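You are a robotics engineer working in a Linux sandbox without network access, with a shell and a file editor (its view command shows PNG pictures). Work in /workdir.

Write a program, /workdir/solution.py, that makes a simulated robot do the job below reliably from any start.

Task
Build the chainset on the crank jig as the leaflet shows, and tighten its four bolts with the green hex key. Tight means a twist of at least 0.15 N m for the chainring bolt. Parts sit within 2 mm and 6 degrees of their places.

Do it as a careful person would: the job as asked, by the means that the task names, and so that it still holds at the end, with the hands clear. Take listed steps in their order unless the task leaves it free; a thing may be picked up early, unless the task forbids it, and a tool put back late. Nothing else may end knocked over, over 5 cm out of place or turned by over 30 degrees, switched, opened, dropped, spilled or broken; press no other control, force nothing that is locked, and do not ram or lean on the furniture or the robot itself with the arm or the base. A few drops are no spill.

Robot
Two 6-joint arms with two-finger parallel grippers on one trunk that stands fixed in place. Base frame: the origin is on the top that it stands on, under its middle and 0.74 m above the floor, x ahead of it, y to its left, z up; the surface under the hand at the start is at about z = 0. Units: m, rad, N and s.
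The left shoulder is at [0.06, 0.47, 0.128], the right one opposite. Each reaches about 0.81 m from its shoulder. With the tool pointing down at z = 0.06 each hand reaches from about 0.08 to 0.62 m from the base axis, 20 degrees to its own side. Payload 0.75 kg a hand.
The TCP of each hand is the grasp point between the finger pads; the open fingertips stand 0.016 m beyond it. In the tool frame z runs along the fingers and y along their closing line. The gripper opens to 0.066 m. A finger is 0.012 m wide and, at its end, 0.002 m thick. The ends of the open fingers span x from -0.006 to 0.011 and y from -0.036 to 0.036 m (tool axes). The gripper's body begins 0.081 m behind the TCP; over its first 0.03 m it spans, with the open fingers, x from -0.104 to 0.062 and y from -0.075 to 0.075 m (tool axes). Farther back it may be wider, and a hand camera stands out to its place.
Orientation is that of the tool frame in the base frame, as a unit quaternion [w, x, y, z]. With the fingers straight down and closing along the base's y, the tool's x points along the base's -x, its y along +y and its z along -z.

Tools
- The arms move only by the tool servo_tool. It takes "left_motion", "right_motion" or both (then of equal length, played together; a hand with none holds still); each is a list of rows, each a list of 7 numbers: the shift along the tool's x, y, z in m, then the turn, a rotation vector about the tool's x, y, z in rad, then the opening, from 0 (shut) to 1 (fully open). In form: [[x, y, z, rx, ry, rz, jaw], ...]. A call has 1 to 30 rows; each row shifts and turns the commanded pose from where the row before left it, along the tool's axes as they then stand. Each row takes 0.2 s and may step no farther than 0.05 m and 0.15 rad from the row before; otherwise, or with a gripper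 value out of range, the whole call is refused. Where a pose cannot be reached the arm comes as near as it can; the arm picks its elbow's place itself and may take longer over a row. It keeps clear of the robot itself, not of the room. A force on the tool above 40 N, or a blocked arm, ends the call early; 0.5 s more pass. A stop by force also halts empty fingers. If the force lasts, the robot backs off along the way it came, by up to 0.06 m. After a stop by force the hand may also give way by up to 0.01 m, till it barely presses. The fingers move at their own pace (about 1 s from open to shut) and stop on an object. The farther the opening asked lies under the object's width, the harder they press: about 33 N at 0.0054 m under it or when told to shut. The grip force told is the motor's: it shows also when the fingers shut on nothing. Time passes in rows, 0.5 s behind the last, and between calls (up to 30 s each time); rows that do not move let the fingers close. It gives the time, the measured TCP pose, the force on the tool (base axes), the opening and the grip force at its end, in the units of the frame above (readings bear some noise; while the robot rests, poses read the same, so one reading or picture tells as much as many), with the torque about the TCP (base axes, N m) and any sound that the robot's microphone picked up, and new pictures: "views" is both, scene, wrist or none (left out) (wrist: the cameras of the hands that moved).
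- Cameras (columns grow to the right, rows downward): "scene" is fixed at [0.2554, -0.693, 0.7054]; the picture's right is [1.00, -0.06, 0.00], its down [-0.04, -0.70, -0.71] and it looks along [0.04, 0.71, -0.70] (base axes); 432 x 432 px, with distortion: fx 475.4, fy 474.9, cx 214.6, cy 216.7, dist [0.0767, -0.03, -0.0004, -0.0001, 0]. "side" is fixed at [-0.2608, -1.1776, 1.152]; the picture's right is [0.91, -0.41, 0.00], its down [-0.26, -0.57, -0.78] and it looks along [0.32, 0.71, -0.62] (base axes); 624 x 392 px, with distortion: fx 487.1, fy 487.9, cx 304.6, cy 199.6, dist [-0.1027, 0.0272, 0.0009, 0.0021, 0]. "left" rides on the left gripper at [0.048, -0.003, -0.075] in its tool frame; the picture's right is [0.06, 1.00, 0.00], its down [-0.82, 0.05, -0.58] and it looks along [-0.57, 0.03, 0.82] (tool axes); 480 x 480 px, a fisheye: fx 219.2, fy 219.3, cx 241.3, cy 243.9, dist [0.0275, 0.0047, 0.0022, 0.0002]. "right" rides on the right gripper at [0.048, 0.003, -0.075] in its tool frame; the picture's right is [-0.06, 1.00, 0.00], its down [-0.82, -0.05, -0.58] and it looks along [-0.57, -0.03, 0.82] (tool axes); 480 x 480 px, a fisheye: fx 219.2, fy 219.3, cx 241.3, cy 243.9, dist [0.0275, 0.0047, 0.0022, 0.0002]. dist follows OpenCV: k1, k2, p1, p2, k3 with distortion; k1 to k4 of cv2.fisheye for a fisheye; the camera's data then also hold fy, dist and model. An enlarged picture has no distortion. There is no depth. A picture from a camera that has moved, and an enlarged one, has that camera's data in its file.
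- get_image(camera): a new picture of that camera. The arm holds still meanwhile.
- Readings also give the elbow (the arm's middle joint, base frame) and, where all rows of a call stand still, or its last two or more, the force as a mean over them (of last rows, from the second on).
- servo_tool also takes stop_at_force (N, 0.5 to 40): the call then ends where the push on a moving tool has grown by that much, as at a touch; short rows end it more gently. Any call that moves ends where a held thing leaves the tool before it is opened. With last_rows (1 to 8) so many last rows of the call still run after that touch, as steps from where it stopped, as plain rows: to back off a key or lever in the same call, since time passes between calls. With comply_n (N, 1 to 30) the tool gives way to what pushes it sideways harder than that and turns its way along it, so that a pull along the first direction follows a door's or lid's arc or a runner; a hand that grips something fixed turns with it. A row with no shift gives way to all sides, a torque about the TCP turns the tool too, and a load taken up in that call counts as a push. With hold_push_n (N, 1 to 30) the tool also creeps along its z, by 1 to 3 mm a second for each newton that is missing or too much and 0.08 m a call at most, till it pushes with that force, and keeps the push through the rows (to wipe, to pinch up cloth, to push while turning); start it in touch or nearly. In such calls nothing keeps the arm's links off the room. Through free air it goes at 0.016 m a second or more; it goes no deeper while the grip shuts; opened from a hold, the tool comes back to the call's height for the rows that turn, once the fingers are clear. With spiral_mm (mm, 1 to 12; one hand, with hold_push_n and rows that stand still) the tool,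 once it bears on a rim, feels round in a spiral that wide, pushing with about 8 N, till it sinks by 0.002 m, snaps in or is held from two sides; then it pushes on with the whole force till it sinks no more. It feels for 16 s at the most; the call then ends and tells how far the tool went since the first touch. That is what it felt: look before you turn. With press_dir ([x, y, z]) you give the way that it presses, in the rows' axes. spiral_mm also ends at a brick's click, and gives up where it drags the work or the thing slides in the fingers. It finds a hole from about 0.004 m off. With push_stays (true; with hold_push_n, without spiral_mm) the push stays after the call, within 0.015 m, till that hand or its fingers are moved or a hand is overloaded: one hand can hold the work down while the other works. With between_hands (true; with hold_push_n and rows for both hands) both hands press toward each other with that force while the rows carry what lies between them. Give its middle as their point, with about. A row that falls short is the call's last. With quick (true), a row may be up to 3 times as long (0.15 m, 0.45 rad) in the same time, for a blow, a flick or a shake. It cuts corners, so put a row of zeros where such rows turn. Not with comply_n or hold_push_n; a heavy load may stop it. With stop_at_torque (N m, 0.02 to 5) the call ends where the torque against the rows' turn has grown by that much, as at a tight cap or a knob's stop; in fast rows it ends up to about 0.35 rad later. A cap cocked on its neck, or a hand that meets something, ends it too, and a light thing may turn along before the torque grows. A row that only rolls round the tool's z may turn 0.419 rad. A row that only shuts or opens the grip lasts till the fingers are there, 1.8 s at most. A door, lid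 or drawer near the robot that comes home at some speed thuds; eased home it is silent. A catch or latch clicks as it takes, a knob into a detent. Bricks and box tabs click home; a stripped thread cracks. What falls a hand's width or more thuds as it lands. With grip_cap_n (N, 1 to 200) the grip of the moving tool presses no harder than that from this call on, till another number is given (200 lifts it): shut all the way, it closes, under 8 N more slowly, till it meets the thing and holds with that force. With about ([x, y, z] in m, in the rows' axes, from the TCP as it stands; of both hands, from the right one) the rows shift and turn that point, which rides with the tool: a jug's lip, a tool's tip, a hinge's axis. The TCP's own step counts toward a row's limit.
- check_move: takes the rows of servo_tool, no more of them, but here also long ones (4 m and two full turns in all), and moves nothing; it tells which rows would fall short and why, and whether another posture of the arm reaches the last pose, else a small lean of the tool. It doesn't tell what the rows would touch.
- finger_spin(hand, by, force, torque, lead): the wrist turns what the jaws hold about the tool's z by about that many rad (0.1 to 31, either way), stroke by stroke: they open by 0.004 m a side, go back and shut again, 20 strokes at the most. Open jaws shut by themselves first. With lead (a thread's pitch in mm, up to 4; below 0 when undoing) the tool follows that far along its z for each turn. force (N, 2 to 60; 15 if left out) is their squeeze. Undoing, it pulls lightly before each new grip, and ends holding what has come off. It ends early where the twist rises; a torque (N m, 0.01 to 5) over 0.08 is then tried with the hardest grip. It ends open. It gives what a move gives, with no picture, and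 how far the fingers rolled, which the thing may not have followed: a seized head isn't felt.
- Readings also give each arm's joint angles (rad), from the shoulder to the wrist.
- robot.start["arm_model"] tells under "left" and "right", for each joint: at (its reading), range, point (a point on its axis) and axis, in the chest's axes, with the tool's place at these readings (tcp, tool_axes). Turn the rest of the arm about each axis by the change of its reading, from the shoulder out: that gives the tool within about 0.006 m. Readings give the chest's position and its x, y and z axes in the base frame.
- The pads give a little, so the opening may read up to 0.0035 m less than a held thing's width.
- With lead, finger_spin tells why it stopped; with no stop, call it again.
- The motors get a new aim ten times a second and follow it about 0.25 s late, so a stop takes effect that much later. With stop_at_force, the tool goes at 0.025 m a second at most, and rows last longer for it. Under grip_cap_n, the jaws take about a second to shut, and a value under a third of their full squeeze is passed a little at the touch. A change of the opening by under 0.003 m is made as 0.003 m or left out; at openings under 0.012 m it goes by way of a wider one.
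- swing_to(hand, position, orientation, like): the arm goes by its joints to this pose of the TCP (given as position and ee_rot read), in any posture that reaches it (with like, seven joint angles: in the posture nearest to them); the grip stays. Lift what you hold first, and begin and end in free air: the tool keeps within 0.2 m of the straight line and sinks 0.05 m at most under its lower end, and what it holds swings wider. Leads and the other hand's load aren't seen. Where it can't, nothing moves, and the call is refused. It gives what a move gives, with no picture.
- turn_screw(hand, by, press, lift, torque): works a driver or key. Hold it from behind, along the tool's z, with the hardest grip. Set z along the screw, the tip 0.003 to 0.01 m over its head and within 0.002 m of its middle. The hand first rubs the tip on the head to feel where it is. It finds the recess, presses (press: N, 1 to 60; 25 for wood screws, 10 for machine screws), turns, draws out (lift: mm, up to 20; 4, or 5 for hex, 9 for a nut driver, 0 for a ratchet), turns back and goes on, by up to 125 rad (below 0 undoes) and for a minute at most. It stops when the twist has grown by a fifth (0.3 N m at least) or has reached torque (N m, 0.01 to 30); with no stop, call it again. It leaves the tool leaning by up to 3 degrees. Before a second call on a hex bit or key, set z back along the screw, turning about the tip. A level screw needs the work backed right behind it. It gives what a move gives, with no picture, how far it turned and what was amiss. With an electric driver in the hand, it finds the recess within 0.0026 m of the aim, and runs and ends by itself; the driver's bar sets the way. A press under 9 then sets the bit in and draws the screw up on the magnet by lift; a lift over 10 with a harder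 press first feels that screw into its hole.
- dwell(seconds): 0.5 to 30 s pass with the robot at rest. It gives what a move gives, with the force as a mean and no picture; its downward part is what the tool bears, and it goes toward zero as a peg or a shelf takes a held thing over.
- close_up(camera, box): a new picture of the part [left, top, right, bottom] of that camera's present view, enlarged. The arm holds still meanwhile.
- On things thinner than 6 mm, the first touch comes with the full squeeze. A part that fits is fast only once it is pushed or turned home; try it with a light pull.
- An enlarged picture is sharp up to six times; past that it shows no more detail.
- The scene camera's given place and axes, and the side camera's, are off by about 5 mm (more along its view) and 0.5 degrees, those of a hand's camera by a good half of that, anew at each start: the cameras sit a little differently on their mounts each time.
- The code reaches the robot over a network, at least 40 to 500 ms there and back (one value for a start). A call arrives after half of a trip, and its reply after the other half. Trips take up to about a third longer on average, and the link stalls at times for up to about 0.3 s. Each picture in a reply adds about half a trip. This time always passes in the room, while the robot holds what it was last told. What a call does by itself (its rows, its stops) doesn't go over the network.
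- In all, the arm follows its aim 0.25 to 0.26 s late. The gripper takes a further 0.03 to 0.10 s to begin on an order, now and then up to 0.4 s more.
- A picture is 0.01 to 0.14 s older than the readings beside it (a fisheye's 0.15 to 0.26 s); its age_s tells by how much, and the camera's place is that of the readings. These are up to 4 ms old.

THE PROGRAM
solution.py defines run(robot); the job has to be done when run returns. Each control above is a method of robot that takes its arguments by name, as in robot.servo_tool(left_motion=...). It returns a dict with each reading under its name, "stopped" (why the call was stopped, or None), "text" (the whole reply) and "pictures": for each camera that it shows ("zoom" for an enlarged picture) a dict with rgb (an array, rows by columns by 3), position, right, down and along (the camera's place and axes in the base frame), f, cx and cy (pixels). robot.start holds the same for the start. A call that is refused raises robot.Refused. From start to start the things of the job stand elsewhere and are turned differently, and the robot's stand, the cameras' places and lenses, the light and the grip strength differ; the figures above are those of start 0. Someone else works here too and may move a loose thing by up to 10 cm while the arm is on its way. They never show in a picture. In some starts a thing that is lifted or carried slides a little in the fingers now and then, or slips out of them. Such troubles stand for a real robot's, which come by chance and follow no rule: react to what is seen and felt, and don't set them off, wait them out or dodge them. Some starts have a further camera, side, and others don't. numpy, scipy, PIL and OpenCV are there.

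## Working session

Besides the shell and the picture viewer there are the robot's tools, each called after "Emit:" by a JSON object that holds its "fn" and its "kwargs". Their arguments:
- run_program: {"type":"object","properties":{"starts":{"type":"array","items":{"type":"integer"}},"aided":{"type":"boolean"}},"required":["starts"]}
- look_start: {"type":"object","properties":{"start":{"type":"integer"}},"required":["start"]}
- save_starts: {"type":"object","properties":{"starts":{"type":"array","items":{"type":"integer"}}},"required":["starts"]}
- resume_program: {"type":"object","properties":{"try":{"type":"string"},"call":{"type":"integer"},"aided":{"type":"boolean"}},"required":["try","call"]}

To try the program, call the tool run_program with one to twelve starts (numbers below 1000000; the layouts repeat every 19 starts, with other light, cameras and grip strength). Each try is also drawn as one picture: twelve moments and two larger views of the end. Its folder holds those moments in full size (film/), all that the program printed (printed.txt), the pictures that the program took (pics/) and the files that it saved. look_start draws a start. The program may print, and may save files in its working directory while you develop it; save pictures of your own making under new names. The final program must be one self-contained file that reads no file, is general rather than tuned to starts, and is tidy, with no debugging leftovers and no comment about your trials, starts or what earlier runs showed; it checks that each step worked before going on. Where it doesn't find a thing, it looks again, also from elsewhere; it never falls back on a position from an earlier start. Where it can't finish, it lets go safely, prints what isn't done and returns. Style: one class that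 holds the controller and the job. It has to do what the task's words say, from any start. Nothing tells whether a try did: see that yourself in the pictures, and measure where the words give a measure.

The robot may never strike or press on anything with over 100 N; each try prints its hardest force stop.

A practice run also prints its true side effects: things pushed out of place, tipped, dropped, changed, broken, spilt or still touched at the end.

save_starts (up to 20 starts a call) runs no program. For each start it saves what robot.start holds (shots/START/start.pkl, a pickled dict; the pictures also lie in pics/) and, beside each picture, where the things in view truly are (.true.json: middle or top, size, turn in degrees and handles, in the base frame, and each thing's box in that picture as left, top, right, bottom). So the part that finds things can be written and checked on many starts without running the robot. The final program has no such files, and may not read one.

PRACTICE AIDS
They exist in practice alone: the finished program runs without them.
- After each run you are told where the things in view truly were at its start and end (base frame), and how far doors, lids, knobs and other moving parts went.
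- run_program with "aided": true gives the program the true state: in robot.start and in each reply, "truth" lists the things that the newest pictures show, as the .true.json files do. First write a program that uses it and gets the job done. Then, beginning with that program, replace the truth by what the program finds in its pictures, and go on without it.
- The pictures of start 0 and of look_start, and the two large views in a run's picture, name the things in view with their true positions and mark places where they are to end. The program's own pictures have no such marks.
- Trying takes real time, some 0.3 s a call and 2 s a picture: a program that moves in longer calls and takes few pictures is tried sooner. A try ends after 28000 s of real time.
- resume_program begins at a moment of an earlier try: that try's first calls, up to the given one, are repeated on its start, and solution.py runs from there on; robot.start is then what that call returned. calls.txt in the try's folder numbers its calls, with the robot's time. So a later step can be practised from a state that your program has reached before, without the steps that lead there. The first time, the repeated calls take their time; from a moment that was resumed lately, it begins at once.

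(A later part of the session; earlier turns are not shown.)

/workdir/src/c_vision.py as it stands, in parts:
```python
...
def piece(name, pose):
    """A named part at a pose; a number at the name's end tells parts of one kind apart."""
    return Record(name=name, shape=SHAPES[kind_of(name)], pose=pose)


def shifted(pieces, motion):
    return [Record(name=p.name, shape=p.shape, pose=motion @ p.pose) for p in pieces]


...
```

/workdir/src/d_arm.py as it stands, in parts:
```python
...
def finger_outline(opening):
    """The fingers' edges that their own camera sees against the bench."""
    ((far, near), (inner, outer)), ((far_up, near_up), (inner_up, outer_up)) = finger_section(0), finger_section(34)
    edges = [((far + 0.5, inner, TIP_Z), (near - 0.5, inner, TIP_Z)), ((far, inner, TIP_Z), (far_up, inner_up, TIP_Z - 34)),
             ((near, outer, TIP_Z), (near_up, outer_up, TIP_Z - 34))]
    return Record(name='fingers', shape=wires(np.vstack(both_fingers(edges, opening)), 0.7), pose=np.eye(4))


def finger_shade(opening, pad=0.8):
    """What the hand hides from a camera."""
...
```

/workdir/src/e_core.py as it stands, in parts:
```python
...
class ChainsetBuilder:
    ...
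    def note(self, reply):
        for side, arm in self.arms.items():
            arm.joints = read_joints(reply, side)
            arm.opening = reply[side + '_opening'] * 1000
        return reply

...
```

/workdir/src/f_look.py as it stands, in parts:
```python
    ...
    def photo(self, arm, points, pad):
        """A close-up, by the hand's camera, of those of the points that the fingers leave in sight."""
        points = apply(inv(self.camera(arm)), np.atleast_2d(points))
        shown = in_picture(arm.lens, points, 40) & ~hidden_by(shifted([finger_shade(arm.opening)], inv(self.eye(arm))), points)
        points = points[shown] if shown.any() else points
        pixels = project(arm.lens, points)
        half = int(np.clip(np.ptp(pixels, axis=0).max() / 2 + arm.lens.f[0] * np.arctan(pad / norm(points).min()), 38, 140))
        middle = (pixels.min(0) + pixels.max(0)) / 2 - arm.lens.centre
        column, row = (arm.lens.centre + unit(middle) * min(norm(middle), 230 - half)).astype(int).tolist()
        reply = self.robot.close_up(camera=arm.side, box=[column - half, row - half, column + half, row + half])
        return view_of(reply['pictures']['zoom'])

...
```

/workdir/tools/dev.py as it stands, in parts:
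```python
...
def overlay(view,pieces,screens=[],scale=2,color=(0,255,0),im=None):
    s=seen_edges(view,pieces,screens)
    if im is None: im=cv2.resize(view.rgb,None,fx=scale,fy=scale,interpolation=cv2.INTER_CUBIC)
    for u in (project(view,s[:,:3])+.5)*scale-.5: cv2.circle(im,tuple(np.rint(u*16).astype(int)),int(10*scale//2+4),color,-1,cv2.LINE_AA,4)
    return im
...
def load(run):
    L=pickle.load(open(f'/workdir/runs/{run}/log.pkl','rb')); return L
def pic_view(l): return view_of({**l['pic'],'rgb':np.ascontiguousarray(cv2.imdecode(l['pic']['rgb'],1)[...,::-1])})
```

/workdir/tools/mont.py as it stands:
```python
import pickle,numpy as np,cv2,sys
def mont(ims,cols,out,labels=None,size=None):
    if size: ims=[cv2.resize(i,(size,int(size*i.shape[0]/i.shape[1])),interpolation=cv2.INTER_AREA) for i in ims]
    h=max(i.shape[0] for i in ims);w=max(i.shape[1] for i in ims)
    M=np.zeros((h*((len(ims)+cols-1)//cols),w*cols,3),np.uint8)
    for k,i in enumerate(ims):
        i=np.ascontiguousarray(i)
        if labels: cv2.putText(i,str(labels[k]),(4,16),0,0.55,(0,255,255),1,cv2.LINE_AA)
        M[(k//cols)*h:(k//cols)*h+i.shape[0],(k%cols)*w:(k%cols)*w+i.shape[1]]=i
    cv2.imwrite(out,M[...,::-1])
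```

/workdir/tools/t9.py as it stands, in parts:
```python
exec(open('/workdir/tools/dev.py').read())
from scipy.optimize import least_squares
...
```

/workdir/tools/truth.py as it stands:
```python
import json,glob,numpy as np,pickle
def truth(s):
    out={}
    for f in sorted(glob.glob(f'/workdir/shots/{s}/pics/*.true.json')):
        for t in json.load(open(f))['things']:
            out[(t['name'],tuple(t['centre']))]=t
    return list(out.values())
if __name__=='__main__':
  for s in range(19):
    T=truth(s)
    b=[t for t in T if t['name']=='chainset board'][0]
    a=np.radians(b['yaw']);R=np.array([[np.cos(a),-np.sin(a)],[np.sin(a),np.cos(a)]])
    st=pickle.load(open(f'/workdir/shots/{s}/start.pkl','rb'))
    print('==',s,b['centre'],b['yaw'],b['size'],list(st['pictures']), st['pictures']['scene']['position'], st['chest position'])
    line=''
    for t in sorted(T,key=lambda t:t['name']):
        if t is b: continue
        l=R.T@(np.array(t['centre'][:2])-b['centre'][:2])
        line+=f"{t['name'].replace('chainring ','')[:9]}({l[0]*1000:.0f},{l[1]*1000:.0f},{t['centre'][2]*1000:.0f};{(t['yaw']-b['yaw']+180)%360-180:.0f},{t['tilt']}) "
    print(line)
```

```bash
cd /workdir && grep -v "match" runs/009_start0/trace.txt | cut -c1-170
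```

```text
[0] RUNUP 3
[20] CHECKPOINT crank 20 clock 54.80
[20] PLAN crank ('left', 'cost 0.30', 'w', 21.5, 'gap', 5, 'drop', 0, 'lean -0', 'origin', array([59.2 ,  0.  , 13.55]), 'seat yaw 0')
[29]   settle left False 4 [ 1.63  1.62 10.26]
[31]   sink left 2 [-0.72 -0.31  0.52]
[32]   jaw left 0 -> 22.60 F 33.40
[42]   settle left True 5 [0.43 0.05 4.07]
[44]   sink left 2 [-0.56  0.23  2.48]
[45]   sunk 2.48 [-0.46  0.28 -2.15  0.61  0.54  0.05]
[47]   jaw left 26.50 -> 26.40 F 0.00
[50] PLACED crank True [0.12 0.37 1.12 0.27 0.38 0.15]
[51] CHECKPOINT guard 51 clock 97.10
[51] PLAN guard ('left', 'cost 0.62', 'w', 18.999999999999993, 'gap', 5, 'drop', 0, 'lean -0', 'origin', array([ 3.2 , 71.6 , 12.05]), 'seat yaw 0')
[56]   settle left True 0 [ 1.76  2.36 10.16]
[57]   sink left 1 [-0.3   0.38  0.23]
[58]   jaw left 0 -> 17.70 F 33.20
[65]   settle left True 2 [0.42 0.45 3.56]
[66]   sink left 1 [0.09 0.61 0.38]
[67]   sunk 0.38 [ 0.1   0.26 -4.4  -0.09  1.06  0.06]
[69]   jaw left 24.00 -> 23.60 F 0.00
[72] PLACED guard True [ 0.6  -0.02  0.48 -0.63 -0.43  0.18]
[73] CHECKPOINT big 73 clock 127.90
[73] PLAN big ('right', 'cost 0.65', 'w', 15.5, 'gap', 5, 'drop', 2, 'lean -0', 'origin', array([  3.2 , -66.95,  12.05]), 'seat yaw 0')
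[80]   settle right True 1 [-1.1   1.5   8.57]
[82]   sink right 2 [-0.31  0.48  0.16]
[83]   jaw right 0 -> 13.90 F 32.90
[89]   settle right True 1 [-0.38  0.22  3.94]
[90]   sink right 1 [ 0.15  0.21 -0.98]
[91]   sunk -0.98 [ 0.58 -0.6  -6.75 -0.7  -0.64  0.05]
[93]   jaw right 20.50 -> 21.10 F 0.20
[96] PLACED big True [ 0.11 -0.42  0.55 -0.73 -1.27  0.09]
[97] CHECKPOINT spacer0 97 clock 166.00
[97] PLAN spacer0 ('right', 'cost 0.00', 'w', 16.5, 'gap', 5, 'drop', 1, 'lean 30', 'origin', array([ 1.95, -0.  , 16.54]), 'seat yaw 140')
[103]   settle right True 1 [-2.22  2.23  9.39]
[104]   sink right 1 [-1.14  0.57  0.04]
[105]   jaw right 0 -> 15.80 F 32.70
[119]   settle right False 8 [ 1.03 -1.02  1.06]
[121]   sink right 2 [ 0.79 -1.45  2.9 ]
[122]   sunk 2.90 [-0.74  0.87 -2.27  0.07 -4.49 -1.07]
[124]   jaw right 21.50 -> 21.70 F 0.10
[127] PLACED spacer0 False [0. 0. 0. 0. 0. 0.]
[128] CHECKPOINT spacer1 128 clock 209.80
[128] PLAN spacer1 ('right', 'cost 0.00', 'w', 16.5, 'gap', 5, 'drop', 2.5, 'lean 30', 'origin', array([ 1.95, -0.  , 16.54]), 'seat yaw 130')
[138]   settle right False 4 [-1.51  1.75  8.32]
[140]   sink right 2 [-0.    0.39 -0.74]
[141]   jaw right 0 -> 15.80 F 32.70
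[154]   settle right False 8 [-0.37  0.26  3.9 ]
[155]   sink right 1 [ 0.34 -0.07  0.29]
[156]   sunk 0.29 [-0.44 -0.58 -4.88 -3.56  0.46 -0.7 ]
[158]   jaw right 21.50 -> 21.70 F 0.10
[161] PLACED spacer1 True [-0.77  0.07 -2.01  2.24  4.49  0.04]
[162] CHECKPOINT spacer2 162 clock 259.80
[162] PLAN spacer2 ('right', 'cost 0.00', 'w', 16.5, 'gap', 5, 'drop', 2.5, 'lean 30', 'origin', array([ 1.95,  0.  , 16.54]), 'seat yaw 130')
[170]   settle right True 2 [-2.1   2.66  9.52]
[171]   sink right 1 [-0.42  0.32  0.26]
[172]   jaw right 0 -> 15.50 F 33.60
[179]   settle right True 1 [-0.13  0.37  4.98]
[180]   sink right 1 [ 1.26 -0.78 -0.87]
[181]   sunk -0.87 [-1.86 -0.89 -5.52 -2.04  1.1  -1.14]
[183]   jaw right 21.50 -> 21.40 F 0.00
[186] PLACED spacer2 True [-0.12 -0.13 -0.28  0.07 -0.89  0.13]
[187] CHECKPOINT spacer3 187 clock 298.30
[187] PLAN spacer3 ('right', 'cost 0.01', 'w', 16.5, 'gap', 5, 'drop', 2.5, 'lean 30', 'origin', array([ 1.95,  0.  , 16.54]), 'seat yaw 150')
[193]   settle right True 1 [-1.95  2.48 10.8 ]
[195]   sink right 2 [-0.85  1.09 -0.56]
[196]   jaw right 0 -> 15.50 F 33.10
[209]   settle right True 7 [-0.21  0.58  3.78]
[210]   sink right 1 [-0.85  0.24  0.59]
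[211]   sunk 0.59 [ 0.13  0.63 -5.5   4.32  4.38 -0.65]
[213]   jaw right 21.50 -> 21.70 F 0.20
[216] PLACED spacer3 True [-0.68  0.1   2.27  0.06 -0.67  0.38]
[217] CHECKPOINT small 217 clock 343.30
[217] PLAN small ('left', 'cost 0.62', 'w', 13.149999999999999, 'gap', 5, 'drop', 0, 'lean -0', 'origin', array([  3.2 , -52.22,  12.05]), 'seat yaw 0')
[226]   settle left True 2 [2.67 1.75 7.94]
[227]   sink left 1 [1.14 0.81 0.11]
[228]   jaw left 0 -> 11.50 F 33.40
[241]   settle left False 8 [0.75 0.3  5.42]
[243]   sink left 2 [0.85 0.42 3.15]
[244]   sunk 3.15 [ 0.09  0.29 -1.69 -0.2  -0.68 -0.39]
[250]   settle left True 2 [ 0.18 -0.08  4.62]
[252]   sink left 2 [-0.09  0.14  2.95]
[253]   sunk 2.95 [-0.2   0.18 -1.68 -0.29 -0.74 -0.14]
[259]   settle left True 2 [0.28 0.11 3.1 ]
[261]   sink left 2 [0.64 0.38 2.92]
[262]   sunk 2.92 [ 0.28  0.19 -1.48 -0.54 -0.44 -0.03]
[270]   settle left True 4 [-0.02  0.38  2.37]
[272]   sink left 2 [0.41 0.03 2.61]
[273]   sunk 2.61 [ 0.02  0.32 -1.52 -0.64 -0.71 -0.05]
[278]   settle left True 1 [0.26 0.18 2.95]
[280]   sink left 2 [ 0.15 -0.17  3.07]
[281]   sunk 3.07 [-0.28 -0.01 -1.53 -0.36 -0.33  0.  ]
[293]   settle left False 8 [-0.01  0.64  3.39]
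[295]   sink left 2 [-0.18  0.05  2.65]
[296]   sunk 2.65 [-0.37  0.03 -1.51 -0.62 -0.53 -0.05]
```

View /workdir/runs/009_start0/film.png

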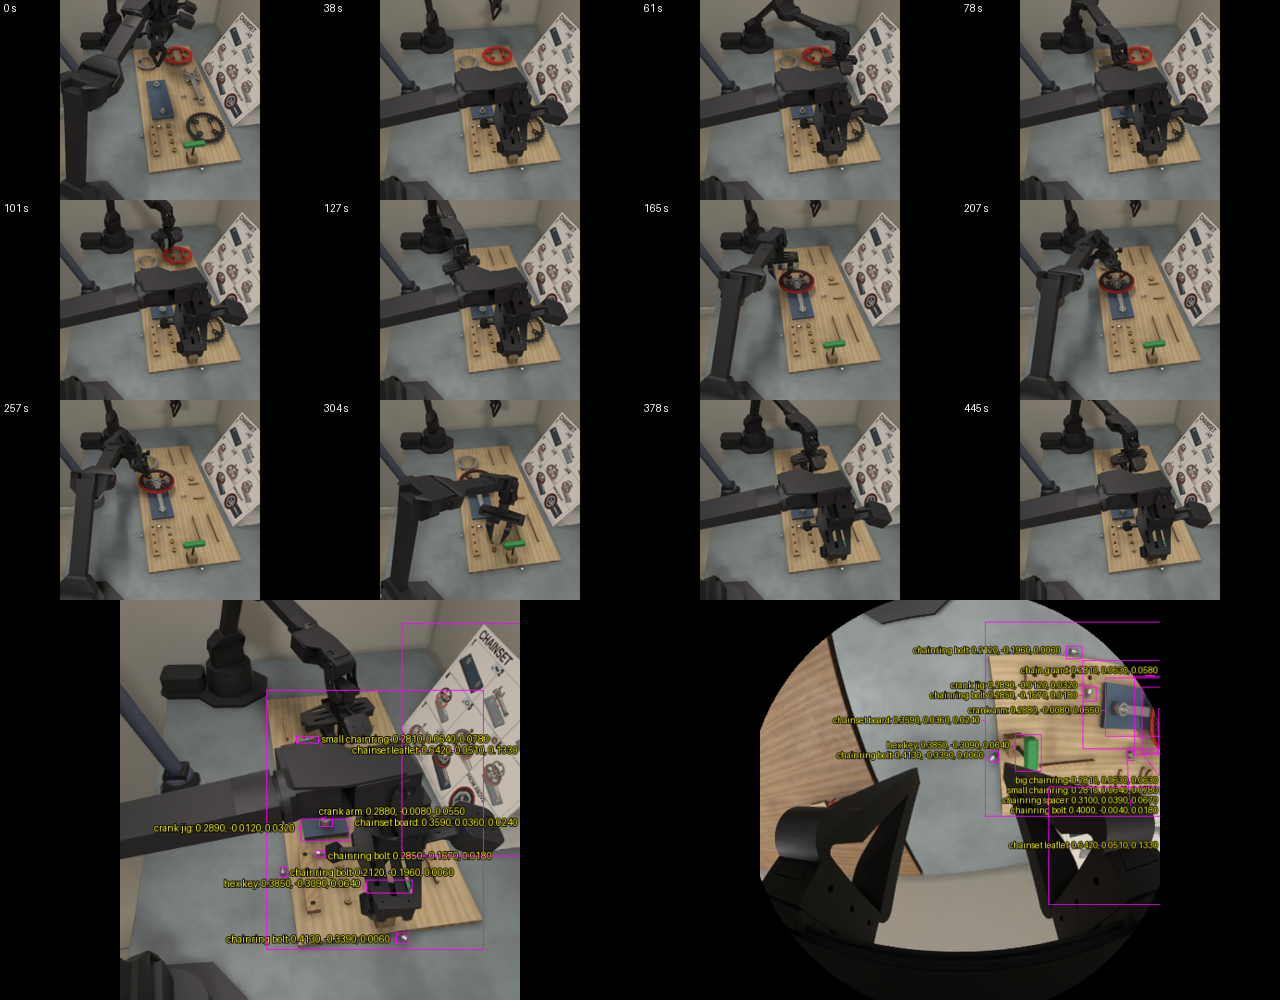

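```bash
cd /workdir && for s in 1 2 3; do echo == $s; grep -E "RUNUP|PLAN|PLACED|sunk|settle" runs/009_start$s/trace.txt | sed 's/array//' | cut -c1-140; done
```

```text
== 1
[0] RUNUP 0
[20] PLAN crank ('left', 'cost 0.43', 'w', 21.5, 'gap', 5, 'drop', 0, 'lean -15', 'origin', ([58.84,  0.  , -0.1 ]), 'seat yaw 0')
[26]   settle left True 1 [1.31 0.87 6.11]
[34]   settle left True 1 [0.37 0.6  3.56]
[37]   sunk 3.41 [-0.24 -0.19 -1.49  0.02  0.07  0.27]
[42]   settle left True 1 [ 0.63 -0.12  4.1 ]
[45]   sunk 6.11 [ 0.3  -1.28  0.77 -0.24  0.07 -0.22]
[50]   settle left True 1 [ 0.63 -0.16  4.92]
[53]   sunk 4.67 [ 0.64 -0.8  -0.39  0.02  0.04 -0.  ]
[62]   settle left True 5 [ 0.21 -0.32  2.17]
[65]   sunk 2.40 [ 0.38  0.1  -2.29 -0.21  0.21 -0.04]
[70] PLACED crank True [ 0.25  0.69  1.05 -0.04  0.08 -0.21]
[71] PLAN guard ('left', 'cost 0.62', 'w', 18.999999999999993, 'gap', 5, 'drop', 0, 'lean -0', 'origin', ([ 3.2 , 71.6 , 12.05]), 'seat yaw 
[78]   settle left True 2 [ 2.45  2.79 10.74]
[89]   settle left True 2 [0.17 0.22 3.48]
[91]   sunk 0.70 [-0.36  0.02 -4.49 -0.02  0.78  0.03]
[96] PLACED guard True [-0.09 -0.46  1.05 -0.33  0.03 -0.14]
[97] PLAN big ('right', 'cost 0.63', 'w', 15.5, 'gap', 5, 'drop', 2, 'lean -0', 'origin', ([  3.2 , -66.95,  12.05]), 'seat yaw -0')
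[104]   settle right True 1 [-0.88  1.88  7.97]
[113]   settle right True 2 [-0.53 -0.01  2.41]
[115]   sunk 0.12 [ 0.42 -0.23 -5.27  0.16 -0.68  0.15]
[120] PLACED big True [-0.24  0.01  0.65 -0.44 -0.57  0.01]
[121] PLAN spacer0 ('right', 'cost 0.00', 'w', 16.5, 'gap', 5, 'drop', 1, 'lean 30', 'origin', ([ 1.95, -0.  , 16.54]), 'seat yaw -90')
[127]   settle right True 1 [-2.39  2.39  9.04]
[139]   settle right True 3 [0.21 0.15 3.15]
[141]   sunk 1.16 [ 0.35  1.27 -3.19  0.49  0.37 -1.3 ]
[146] PLACED spacer0 True [-0.   -0.62 -0.27 -0.51 -3.5  -0.02]
[147] PLAN spacer1 ('right', 'cost 0.00', 'w', 16.5, 'gap', 5, 'drop', 2.5, 'lean 30', 'origin', ([ 1.95, -0.  , 16.54]), 'seat yaw -70')
[153]   settle right True 1 [-2.26  2.63 10.74]
[169]   settle right False 8 [-0.77  0.86  8.01]
[171]   sunk -0.82 [ 0.01  0.03 -3.51  2.45 -0.08  0.09]
[176] PLACED spacer1 True [ 0.18  0.17 -0.14 -1.31 -3.95 -0.02]
[177] PLAN spacer2 ('right', 'cost 0.00', 'w', 16.5, 'gap', 5, 'drop', 2.5, 'lean 30', 'origin', ([ 1.95,  0.  , 16.54]), 'seat yaw 110')
[184]   settle right True 2 [-1.29  2.62  9.55]
[195]   settle right True 4 [0.2  0.11 2.1 ]
[198]   sunk 1.53 [-0.74 -0.55 -3.55 -0.46  0.6  -0.27]
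[203] PLACED spacer2 True [-0.23  0.53  1.65  1.62 -4.92  0.07]
[204] PLAN spacer3 ('right', 'cost 0.02', 'w', 16.5, 'gap', 5, 'drop', 2.5, 'lean 30', 'origin', ([ 1.95,  0.  , 16.54]), 'seat yaw -70')
[213]   settle right False 4 [-1.41  3.31  9.14]
[224]   settle right True 4 [-0.15 -0.25  2.92]
[227]   sunk 3.39 [ 0.53 -0.48 -3.79 -0.07  3.76  0.61]
[232] PLACED spacer3 True [-0.18 -0.28  3.52  0.67  1.68 -0.02]
[233] PLAN small ('left', 'cost 0.61', 'w', 13.149999999999999, 'gap', 5, 'drop', 0, 'lean -0', 'origin', ([ 3.2 , 52.22, 12.05]), 'seat yaw
[241]   settle left True 2 [1.99 1.27 6.19]
[257]   settle left False 8 [ 0.54 -0.48  3.6 ]
[260]   sunk 6.24 [ 1.89 -0.67  1.97  0.84  0.21 -0.21]
[265]   settle left True 1 [0.58 0.29 4.62]
[268]   sunk 4.79 [-0.27 -0.4  -0.23  0.79 -0.02  0.32]
[274]   settle left True 2 [0.21 0.13 3.21]
[277]   sunk 6.35 [ 1.28  1.21  2.11  0.8   0.16 -0.19]
[281]   settle left True 0 [0.67 0.24 4.55]
[284]   sunk 4.37 [-0.35 -0.25 -0.48  0.26  0.53  0.17]
[289]   settle left True 1 [ 0.45 -0.11  3.73]
[292]   sunk 4.45 [ 0.07 -0.51 -0.53  0.5   0.2   0.15]
[301]   settle left True 5 [ 0.69 -0.24  4.6 ]
[304]   sunk 5.57 [ 1.31 -0.54  2.18  1.22  0.19  0.1 ]
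== 2
[0] RUNUP 3
[20] PLAN crank ('left', 'cost 0.61', 'w', 21.5, 'gap', 5, 'drop', 0, 'lean -15', 'origin', ([58.84,  0.  , -0.1 ]), 'seat yaw 0')
[27]   settle left True 2 [0.69 1.1  9.71]
[44]   settle left False 8 [-2.2  -0.7   1.66]
[47]   sunk 4.32 [-0.83 -0.7  -0.41 -0.11  0.21  0.31]
[51]   settle left True 0 [0.62 0.52 4.76]
[53]   sunk 0.94 [-0.4   0.04 -3.82 -0.8   0.05 -0.02]
[58] PLACED crank True [0.23 0.5  1.01 0.03 0.04 0.03]
[59] PLAN guard ('left', 'cost 0.63', 'w', 18.999999999999993, 'gap', 5, 'drop', 0, 'lean -0', 'origin', ([ 3.2 , 71.6 , 12.05]), 'seat yaw 
[65]   settle left True 1 [ 1.41  2.65 10.3 ]
[82]   settle left False 8 [-0.18  0.16  4.45]
[84]   sunk 0.40 [-0.41 -0.16 -4.12 -0.11  0.7   0.12]
[89] PLACED guard True [-0.02 -0.36  1.26 -0.56 -0.03  0.05]
[90] PLAN big ('right', 'cost 0.62', 'w', 15.5, 'gap', 5, 'drop', 2, 'lean -0', 'origin', ([  3.2 , -66.95,  12.05]), 'seat yaw 0')
[97]   settle right True 1 [-1.44  2.27 10.  ]
[110]   settle right True 5 [-0.09  0.1   3.89]
[113]   sunk 4.41 [ 1.55 -0.56  1.36  1.48 -0.26 -0.66]
[119]   settle right True 2 [-0.37  0.2   2.58]
[121]   sunk 1.15 [ 0.54 -0.4  -3.91  0.13 -0.38  0.06]
[126] PLACED big True [-0.39 -0.54  0.75 -0.65 -0.51  0.14]
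[127] PLAN spacer0 ('right', 'cost 0.01', 'w', 16.5, 'gap', 5, 'drop', 1, 'lean 30', 'origin', ([ 1.95, -0.  , 16.54]), 'seat yaw 120')
[133]   settle right True 1 [-3.53  1.41 10.45]
[143]   settle right True 3 [-0.41 -0.02  3.18]
[146]   sunk 1.90 [-0.08  0.05 -3.83 -0.56 -0.84 -1.81]
[151] PLACED spacer0 True [-0.41  0.78  0.48  0.62  1.22 -0.03]
[152] PLAN spacer1 ('right', 'cost 0.00', 'w', 16.5, 'gap', 5, 'drop', 2.5, 'lean 30', 'origin', ([ 1.95, -0.  , 16.54]), 'seat yaw 110')
[158]   settle right True 1 [-4.03  1.91 11.44]
[173]   settle right False 8 [ 0.63 -0.07  3.25]
[175]   sunk 0.49 [ 0.03 -0.59 -4.86 -0.83  0.15  0.05]
[180] PLACED spacer1 True [-0.29  0.68  0.88  2.97 -0.31  0.14]
[181] PLAN spacer2 ('right', 'cost 0.00', 'w', 16.5, 'gap', 5, 'drop', 2.5, 'lean 30', 'origin', ([ 1.95,  0.  , 16.54]), 'seat yaw 80')
[187]   settle right True 1 [-3.4   2.55 11.14]
[202]   settle right False 8 [-0.39  0.43  5.95]
[204]   sunk 0.14 [-0.21 -0.2  -4.53 -0.18  0.67  1.67]
[209] PLACED spacer2 True [-0.33  0.66  0.26  3.71  4.34 -0.  ]
[210] PLAN spacer3 ('right', 'cost 0.00', 'w', 16.5, 'gap', 5, 'drop', 2.5, 'lean 30', 'origin', ([ 1.95,  0.  , 16.54]), 'seat yaw 80')
[216]   settle right True 1 [-2.78  2.78 11.25]
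[226]   settle right True 3 [-0.43 -0.3   2.61]
[229]   sunk 3.19 [-0.95 -0.36 -0.39 -2.6   2.4  -1.07]
[234]   settle right True 1 [-0.61 -0.15  3.77]
[237]   sunk 2.23 [-0.46 -0.09 -2.85 -0.56  0.13 -1.01]
[242] PLACED spacer3 True [-0.06  0.6   1.11  1.69 -3.26  0.  ]
[243] PLAN small ('left', 'cost 0.62', 'w', 13.149999999999999, 'gap', 5, 'drop', 0, 'lean -0', 'origin', ([ 3.2 , 52.22, 12.05]), 'seat yaw
[250]   settle left True 1 [ 2.73  1.63 11.62]
[262]   settle left True 3 [0.41 0.23 3.69]
[265]   sunk 3.00 [ 0.11 -0.43 -0.7   0.97  0.34  0.3 ]
[277]   settle left False 8 [ 0.78 -1.04  3.28]
[280]   sunk 3.04 [ 1.23 -1.32  3.31  5.25  0.24 -0.18]
[288]   settle left True 4 [0.21 0.46 2.05]
[291]   sunk 3.56 [-0.19 -0.27 -1.37 -0.01  0.38  0.24]
[303]   settle left False 8 [-0.42  0.57  3.22]
[306]   sunk 3.72 [-0.08 -0.26 -1.42 -0.06  0.3   0.23]
[315]   settle left True 5 [0.24 0.47 3.75]
[318]   sunk 3.71 [-0.14 -0.04 -0.96  0.25  0.54  0.16]
[330]   settle left False 8 [-0.41  0.13  3.26]
[333]   sunk 3.64 [-0.7  -0.5  -1.07  0.16  0.56  0.27]
== 3
[0] RUNUP 0
[20] PLAN crank ('left', 'cost 0.03', 'w', 21.5, 'gap', 5, 'drop', 0, 'lean -0', 'origin', ([59.2 ,  0.  , 13.55]), 'seat yaw 0')
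[28]   settle left True 3 [1.94 0.33 8.08]
[38]   settle left True 1 [0.03 0.39 2.17]
[41]   sunk 2.73 [-0.57  0.09 -1.97  0.15  0.17 -0.04]
[46] PLACED crank True [-0.11  0.34  1.04 -0.01  0.33 -0.18]
[47] PLAN guard ('left', 'cost 0.61', 'w', 18.999999999999993, 'gap', 5, 'drop', 0, 'lean -0', 'origin', ([  3.2 , -71.6 ,  12.05]), 'seat y
[54]   settle left True 2 [1.93 1.54 8.06]
[63]   settle left True 2 [0.2  0.17 3.31]
[65]   sunk -0.02 [-0.35 -0.05 -4.57 -0.68  0.06  0.28]
[70] PLACED guard True [ 0.99 -0.33  0.07 -0.29 -0.24  0.18]
[71] PLAN big ('right', 'cost 0.62', 'w', 15.5, 'gap', 5, 'drop', 0, 'lean -0', 'origin', ([ 3.2 , 66.95, 12.05]), 'seat yaw -0')
[80]   settle right True 3 [-0.85  2.24 10.4 ]
[89]   settle right True 1 [-0.38  0.44  3.59]
[92]   sunk -1.42 [ 0.6  -0.34 -8.2  -1.1  -1.4  -0.17]
[97] PLACED big True [ 0.23 -0.36  0.58 -0.54 -0.54  0.12]
[98] PLAN spacer0 ('right', 'cost 0.00', 'w', 16.5, 'gap', 5, 'drop', 1, 'lean 30', 'origin', ([ 1.95, -0.  , 16.54]), 'seat yaw -70')
[105]   settle right True 2 [-2.5   1.82  9.27]
[116]   settle right True 3 [-0.48  0.11  4.41]
[118]   sunk 1.20 [ 1.15  0.46 -3.9  -1.33 -6.68  0.95]
[123] PLACED spacer0 True [ 0.33  0.01 -1.13 -2.43 -4.95  0.01]
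[124] PLAN spacer1 ('right', 'cost 0.00', 'w', 16.5, 'gap', 5, 'drop', 2.5, 'lean 30', 'origin', ([ 1.95, -0.  , 16.54]), 'seat yaw -60')
[132]   settle right True 3 [-2.51  1.8  10.09]
[142]   settle right True 3 [-0.08 -0.23  2.13]
[144]   sunk 0.52 [ 0.89  0.27 -4.61  0.57  0.43 -0.02]
[149] PLACED spacer1 True [ 0.35  0.18 -0.15 -2.83 -2.68 -0.01]
[150] PLAN spacer2 ('right', 'cost 0.00', 'w', 16.5, 'gap', 5, 'drop', 2.5, 'lean 30', 'origin', ([ 1.95,  0.  , 16.54]), 'seat yaw -30')
[157]   settle right True 2 [-1.64  3.16  9.68]
[170]   settle right True 6 [-0.28  0.06  4.  ]
[173]   sunk 1.31 [ 0.13 -0.15 -3.6  -0.41 -0.53 -0.91]
[178] PLACED spacer2 True [ 0.16 -0.12 -0.8  -0.64  3.49  0.14]
[179] PLAN spacer3 ('right', 'cost 0.01', 'w', 16.5, 'gap', 5, 'drop', 2.5, 'lean 30', 'origin', ([ 1.95,  0.  , 16.54]), 'seat yaw -50')
[185]   settle right True 1 [-3.59  3.88 12.  ]
[198]   settle right True 4 [-0.56  0.4   3.5 ]
[201]   sunk 4.02 [-1.52 -0.9  -0.5  -3.54 -1.11  0.28]
[208]   settle right True 3 [-0.65  0.25  2.85]
[211]   sunk -0.43 [ 0.36  0.22 -5.93  2.58 -1.48 -0.47]
[216] PLACED spacer3 True [-0.75 -0.07  0.32  1.46  4.14  0.02]
[217] PLAN small ('left', 'cost 0.60', 'w', 13.149999999999999, 'gap', 5, 'drop', 0, 'lean -0', 'origin', ([ 3.2 , 52.22, 12.05]), 'seat yaw
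[224]   settle left True 1 [ 4.38  0.48 11.1 ]
```

```bash
cd /workdir && python3 -c "
import sys; sys.path.insert(0,'tools')
from truth import truth
for t in truth(0): print({k:v for k,v in t.items() if k not in ('box',)})
"; grep -E "measure<check_place" runs/009_start*/trace.txt | grep -E "crank|guard|big|small" | cut -c1-150
```

```text
{'name': 'crank arm', 'centre': [0.458, 0.05, 0.037], 'size': [0.215, 0.073, 0.033], 'yaw': -84.0, 'tilt': 0, 'foot_top_z': [0.02, 0.053]}
{'name': 'chain guard', 'centre': [0.402, 0.306, 0.028], 'size': [0.162, 0.162, 0.007], 'yaw': -84.0, 'tilt': 0, 'foot_top_z': [0.024, 0.031]}
{'name': 'big chainring', 'centre': [0.457, -0.181, 0.026], 'size': [0.149, 0.149, 0.003], 'yaw': -84.0, 'tilt': 0, 'foot_top_z': [0.024, 0.027]}
{'name': 'small chainring', 'centre': [0.241, 0.249, 0.026], 'size': [0.117, 0.117, 0.003], 'yaw': -84.0, 'tilt': 0, 'foot_top_z': [0.024, 0.027]}
{'name': 'chainring spacer', 'centre': [0.318, -0.165, 0.023], 'size': [0.017, 0.017, 0.005], 'yaw': -84.0, 'tilt': 0, 'foot_top_z': [0.02, 0.025]}
{'name': 'chainring spacer', 'centre': [0.322, -0.201, 0.023], 'size': [0.017, 0.017, 0.005], 'yaw': -84.0, 'tilt': 0, 'foot_top_z': [0.02, 0.025]}
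{'name': 'chainring spacer', 'centre': [0.325, -0.236, 0.023], 'size': [0.017, 0.017, 0.005], 'yaw': -84.0, 'tilt': 0, 'foot_top_z': [0.02, 0.025]}
{'name': 'chainring spacer', 'centre': [0.329, -0.272, 0.023], 'size': [0.017, 0.017, 0.005], 'yaw': -84.0, 'tilt': 0, 'foot_top_z': [0.02, 0.025]}
{'name': 'chainring bolt', 'centre': [0.212, -0.196, 0.006], 'size': [0.013, 0.013, 0.018], 'yaw': -174.0, 'tilt': 90, 'foot_top_z': [-0.002, 0.015]}
{'name': 'chainring bolt', 'centre': [0.4, -0.004, 0.018], 'size': [0.013, 0.013, 0.018], 'yaw': 112.0, 'tilt': 90, 'foot_top_z': [0.01, 0.026]}
{'name': 'chainring bolt', 'centre': [0.285, -0.167, 0.018], 'size': [0.013, 0.013, 0.018], 'yaw': 81.0, 'tilt': 90, 'foot_top_z': [0.01, 0.026]}
{'name': 'chainring bolt', 'centre': [0.413, -0.339, 0.006], 'size': [0.013, 0.013, 0.018], 'yaw': -126.0, 'tilt': 89, 'foot_top_z': [-0.003, 0.016]}
{'name': 'chainset board', 'centre': [0.359, 0.036, 0.024], 'size': [0.74, 0.32, 0.047], 'yaw': -84.0, 'tilt': 0, 'foot_top_z': [0.0, 0.047]}
{'name': 'crank jig', 'centre': [0.289, -0.012, 0.032], 'size': [0.23, 0.09, 0.04], 'yaw': -84.0, 'tilt': 0, 'foot_top_z': [0.012, 0.052]}
{'name': 'hex key', 'centre': [0.385, -0.309, 0.064], 'size': [0.07, 0.016, 0.103], 'yaw': 6.0, 'tilt': 0, 'foot_top_z': [0.012, 0.115]}
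{'name': 'chainset leaflet', 'centre': [0.642, 0.051, 0.133], 'size': [0.42, 0.193, 0.265], 'yaw': -83.0, 'tilt': 0, 'foot_top_z': [0.0, 0.265]}
runs/009_start0/trace.txt:[22]   match 22 measure<check_place crank score 0.52 n 1059 strain 3.39 [-1.6   0.24  2.08  0.05  0.5   0.16]
runs/009_start0/trace.txt:[24]   match 24 measure<check_place crank score 0.56 n 836 strain 1.71 [ 1.18 -0.06 -0.37  0.26  0.16  0.05]
runs/009_start0/trace.txt:[50]   match 50 measure<check_place crank score 0.49 n 877 strain 0.94 [0.15 0.48 0.79 0.27 0.38 0.15]
runs/009_start0/trace.txt:[53]   match 53 measure<check_place guard score 0.72 n 787 strain 0.69 [-0.34  0.33  0.06 -0.07  0.38  0.03]
runs/009_start0/trace.txt:[55]   match 55 measure<check_place guard score 0.73 n 687 strain 1.60 [ 0.14 -0.1  -0.57  0.12  0.31 -0.09]
runs/009_start0/trace.txt:[72]   match 72 measure<check_place guard score 0.74 n 640 strain 1.14 [ 0.6  -0.    0.48 -0.63 -0.44  0.18]
runs/009_start0/trace.txt:[76]   match 76 measure<check_place big score 0.52 n 614 strain 1.77 [ 1.36  0.54 -0.55  0.6  -0.58 -0.59]
runs/009_start0/trace.txt:[78]   match 78 measure<check_place big score 0.54 n 563 strain 1.85 [ 0.63 -0.02 -0.53  0.45 -0.07 -0.24]
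runs/009_start0/trace.txt:[96]   match 96 measure<check_place big score 0.42 n 609 strain 1.43 [ 0.08 -0.41  0.55 -0.73 -1.27  0.09]
runs/009_start0/trace.txt:[221]   match 221 measure<check_place small score 0.71 n 487 strain 2.41 [ 0.16 -0.24  1.52 -0.05 -0.3   0.15]
runs/009_start0/trace.txt:[223]   match 223 measure<check_place small score 0.66 n 433 strain 1.12 [ 0.03  0.26 -0.36  0.14  0.33  0.08]
runs/009_start1/trace.txt:[22]   match 22 measure<check_place crank score 0.45 n 1149 strain 2.38 [-0.45  0.48  1.6   0.27  0.44  0.13]
runs/009_start1/trace.txt:[24]   match 24 measure<check_place crank score 0.46 n 1013 strain 1.00 [-0.56  0.07 -0.23 -0.38 -0.19  0.04]
runs/009_start1/trace.txt:[70]   match 70 measure<check_place crank score 0.47 n 960 strain 0.99 [ 0.26  0.5   0.98 -0.04  0.08 -0.21]
runs/009_start1/trace.txt:[73]   match 73 measure<check_place guard score 0.66 n 864 strain 0.57 [-0.41  0.4  -0.06 -0.08  0.3  -0.02]
runs/009_start1/trace.txt:[75]   match 75 measure<check_place guard score 0.69 n 698 strain 1.58 [ 0.18 -0.1  -0.53  0.12  0.37 -0.07]
runs/009_start1/trace.txt:[96]   match 96 measure<check_place guard score 0.66 n 649 strain 0.88 [-0.09 -0.45  1.05 -0.33  0.03 -0.14]
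runs/009_start1/trace.txt:[100]   match 100 measure<check_place big score 0.56 n 613 strain 0.81 [ 0.23  0.12  0.41  0.13 -0.15 -0.09]
runs/009_start1/trace.txt:[102]   match 102 measure<check_place big score 0.58 n 569 strain 0.46 [-0.09 -0.15 -0.14  0.05 -0.03  0.08]
runs/009_start1/trace.txt:[120]   match 120 measure<check_place big score 0.43 n 622 strain 0.79 [-0.25  0.02  0.65 -0.44 -0.57  0.01]
runs/009_start1/trace.txt:[236]   match 236 measure<check_place small score 0.61 n 508 strain 2.36 [-0.56 -0.4   1.32 -0.37 -0.19 -0.12]
runs/009_start1/trace.txt:[238]   match 238 measure<check_place small score 0.55 n 437 strain 0.99 [ 0.65 -0.17 -0.08 -0.29 -0.17 -0.13]
runs/009_start2/trace.txt:[22]   match 22 measure<check_place crank score 0.45 n 1184 strain 0.90 [-0.32  0.18 -0.32 -0.25  0.38 -0.15]
runs/009_start2/trace.txt:[24]   match 24 measure<check_place crank score 0.50 n 865 strain 3.33 [-0.34  0.02  1.57  0.56  0.02  0.36]
runs/009_start2/trace.txt:[58]   match 58 measure<check_place crank score 0.52 n 1119 strain 0.92 [0.23 0.53 0.97 0.03 0.04 0.03]
runs/009_start2/trace.txt:[61]   match 61 measure<check_place guard score 0.70 n 845 strain 0.64 [-0.39  0.28  0.09 -0.05  0.34  0.04]
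runs/009_start2/trace.txt:[63]   match 63 measure<check_place guard score 0.71 n 699 strain 1.36 [ 0.07 -0.05 -0.49  0.1   0.23 -0.14]
runs/009_start2/trace.txt:[89]   match 89 measure<check_place guard score 0.71 n 649 strain 0.92 [-0.02 -0.35  1.26 -0.56 -0.03  0.05]
runs/009_start2/trace.txt:[93]   match 93 measure<check_place big score 0.56 n 646 strain 1.13 [ 0.01  0.11  0.58  0.05 -0.22 -0.06]
runs/009_start2/trace.txt:[95]   match 95 measure<check_place big score 0.57 n 575 strain 0.48 [-0.03 -0.19 -0.11  0.05  0.14  0.04]
runs/009_start2/trace.txt:[126]   match 126 measure<check_place big score 0.44 n 637 strain 1.24 [-0.4  -0.52  0.75 -0.65 -0.51  0.14]
runs/009_start2/trace.txt:[246]   match 246 measure<check_place small score 0.65 n 531 strain 2.77 [-0.42 -0.22  1.46 -0.39 -0.31 -0.01]
runs/009_start2/trace.txt:[248]   match 248 measure<check_place small score 0.59 n 437 strain 1.41 [ 0.49 -0.18 -0.49 -0.21 -0.08 -0.23]
runs/009_start3/trace.txt:[22]   match 22 measure<check_place crank score 0.55 n 1180 strain 4.02 [-1.83  0.15  2.33  0.11  0.52  0.12]
runs/009_start3/trace.txt:[24]   match 24 measure<check_place crank score 0.52 n 985 strain 2.08 [ 1.41  0.04 -0.69  0.15  0.13  0.15]
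runs/009_start3/trace.txt:[46]   match 46 measure<check_place crank score 0.58 n 1113 strain 0.63 [-0.08  0.19  0.75 -0.01  0.33 -0.18]
runs/009_start3/trace.txt:[49]   match 49 measure<check_place guard score 0.63 n 952 strain 1.33 [-0.26  0.2   0.72  0.38  0.19  0.19]
runs/009_start3/trace.txt:[51]   match 51 measure<check_place guard score 0.71 n 705 strain 0.32 [ 0.02 -0.06 -0.03 -0.13 -0.08  0.19]
runs/009_start3/trace.txt:[70]   match 70 measure<check_place guard score 0.68 n 636 strain 1.50 [ 0.98 -0.33  0.07 -0.29 -0.24  0.18]
runs/009_start3/trace.txt:[74]   match 74 measure<check_place big score 0.57 n 654 strain 1.51 [-0.46 -0.76  0.75  0.03 -0.39 -0.12]
runs/009_start3/trace.txt:[76]   match 76 measure<check_place big score 0.61 n 565 strain 1.66 [ 0.24  0.87 -0.48  0.31  0.17 -0.03]
runs/009_start3/trace.txt:[97]   match 97 measure<check_place big score 0.48 n 613 strain 0.95 [ 0.22 -0.35  0.58 -0.54 -0.53  0.13]
runs/009_start3/trace.txt:[220]   match 220 measure<check_place small score 0.63 n 556 strain 1.98 [ 1.65 -0.18  1.05 -0.1  -0.47 -0.05]
runs/009_start3/trace.txt:[222]   match 222 measure<check_place small score 0.55 n 463 strain 1.25 [-0.   -0.06 -0.33 -0.46  0.19 -0.02]
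```

```bash
cd /workdir
cat > tools/ov.py <<'E'
exec(open('/workdir/tools/dev.py').read())
def things(slim,opening=20):
    out=[]
    for n,p,o in slim:
        if n=='hand': out.append(Record(name=n,shape=finger_shade(opening).shape,pose=p))
        elif n=='fingers': out.append(Record(name=n,shape=finger_outline(opening).shape,pose=p))
        else: out.append(piece(n,p))
    return out
def show(L,n,scale=2,raw=False):
    l=[l for l in L if l['kind']=='close_up' and l['n']==n][0]; v=pic_view(l); side=l['kw']['camera']
    op=[x['r'][side+'_opening']*1000 for x in L if 'r' in x and x['n']<=n and side+'_opening' in x['r']][-1]
    im=cv2.resize(v.rgb,None,fx=scale,fy=scale,interpolation=cv2.INTER_CUBIC)
    if not raw:
      for m,c in zip([m for m in L if m['kind']=='match' and m['n']==n],[(0,255,0),(255,255,0),(0,255,255),(255,0,255)]*9):
        im=overlay(v,shifted(things(m['pieces'],op),m['m']['motion']),things(m['screens'],op),scale,c,im)
    cv2.putText(im,str(n),(5,20),0,.7,(255,255,255),2)
    return im
if __name__=='__main__':
    L=load(sys.argv[1]); ns=sys.argv[2:]; sc=2 if len(ns)<=4 else 1
    ims=[show(L,int(n.rstrip('r')),sc,n.endswith('r')) for n in ns]
    c=2 if len(ns)<=4 else 4
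    while len(ims)%c: ims.append(np.zeros_like(ims[0]))
    cv2.imwrite('/workdir/pics/ov.png',np.vstack([np.hstack(ims[i:i+c]) for i in range(0,len(ims),c)])[...,::-1])
E
python3 tools/ov.py 009_start0 50 244
```

```text
(no output)
```

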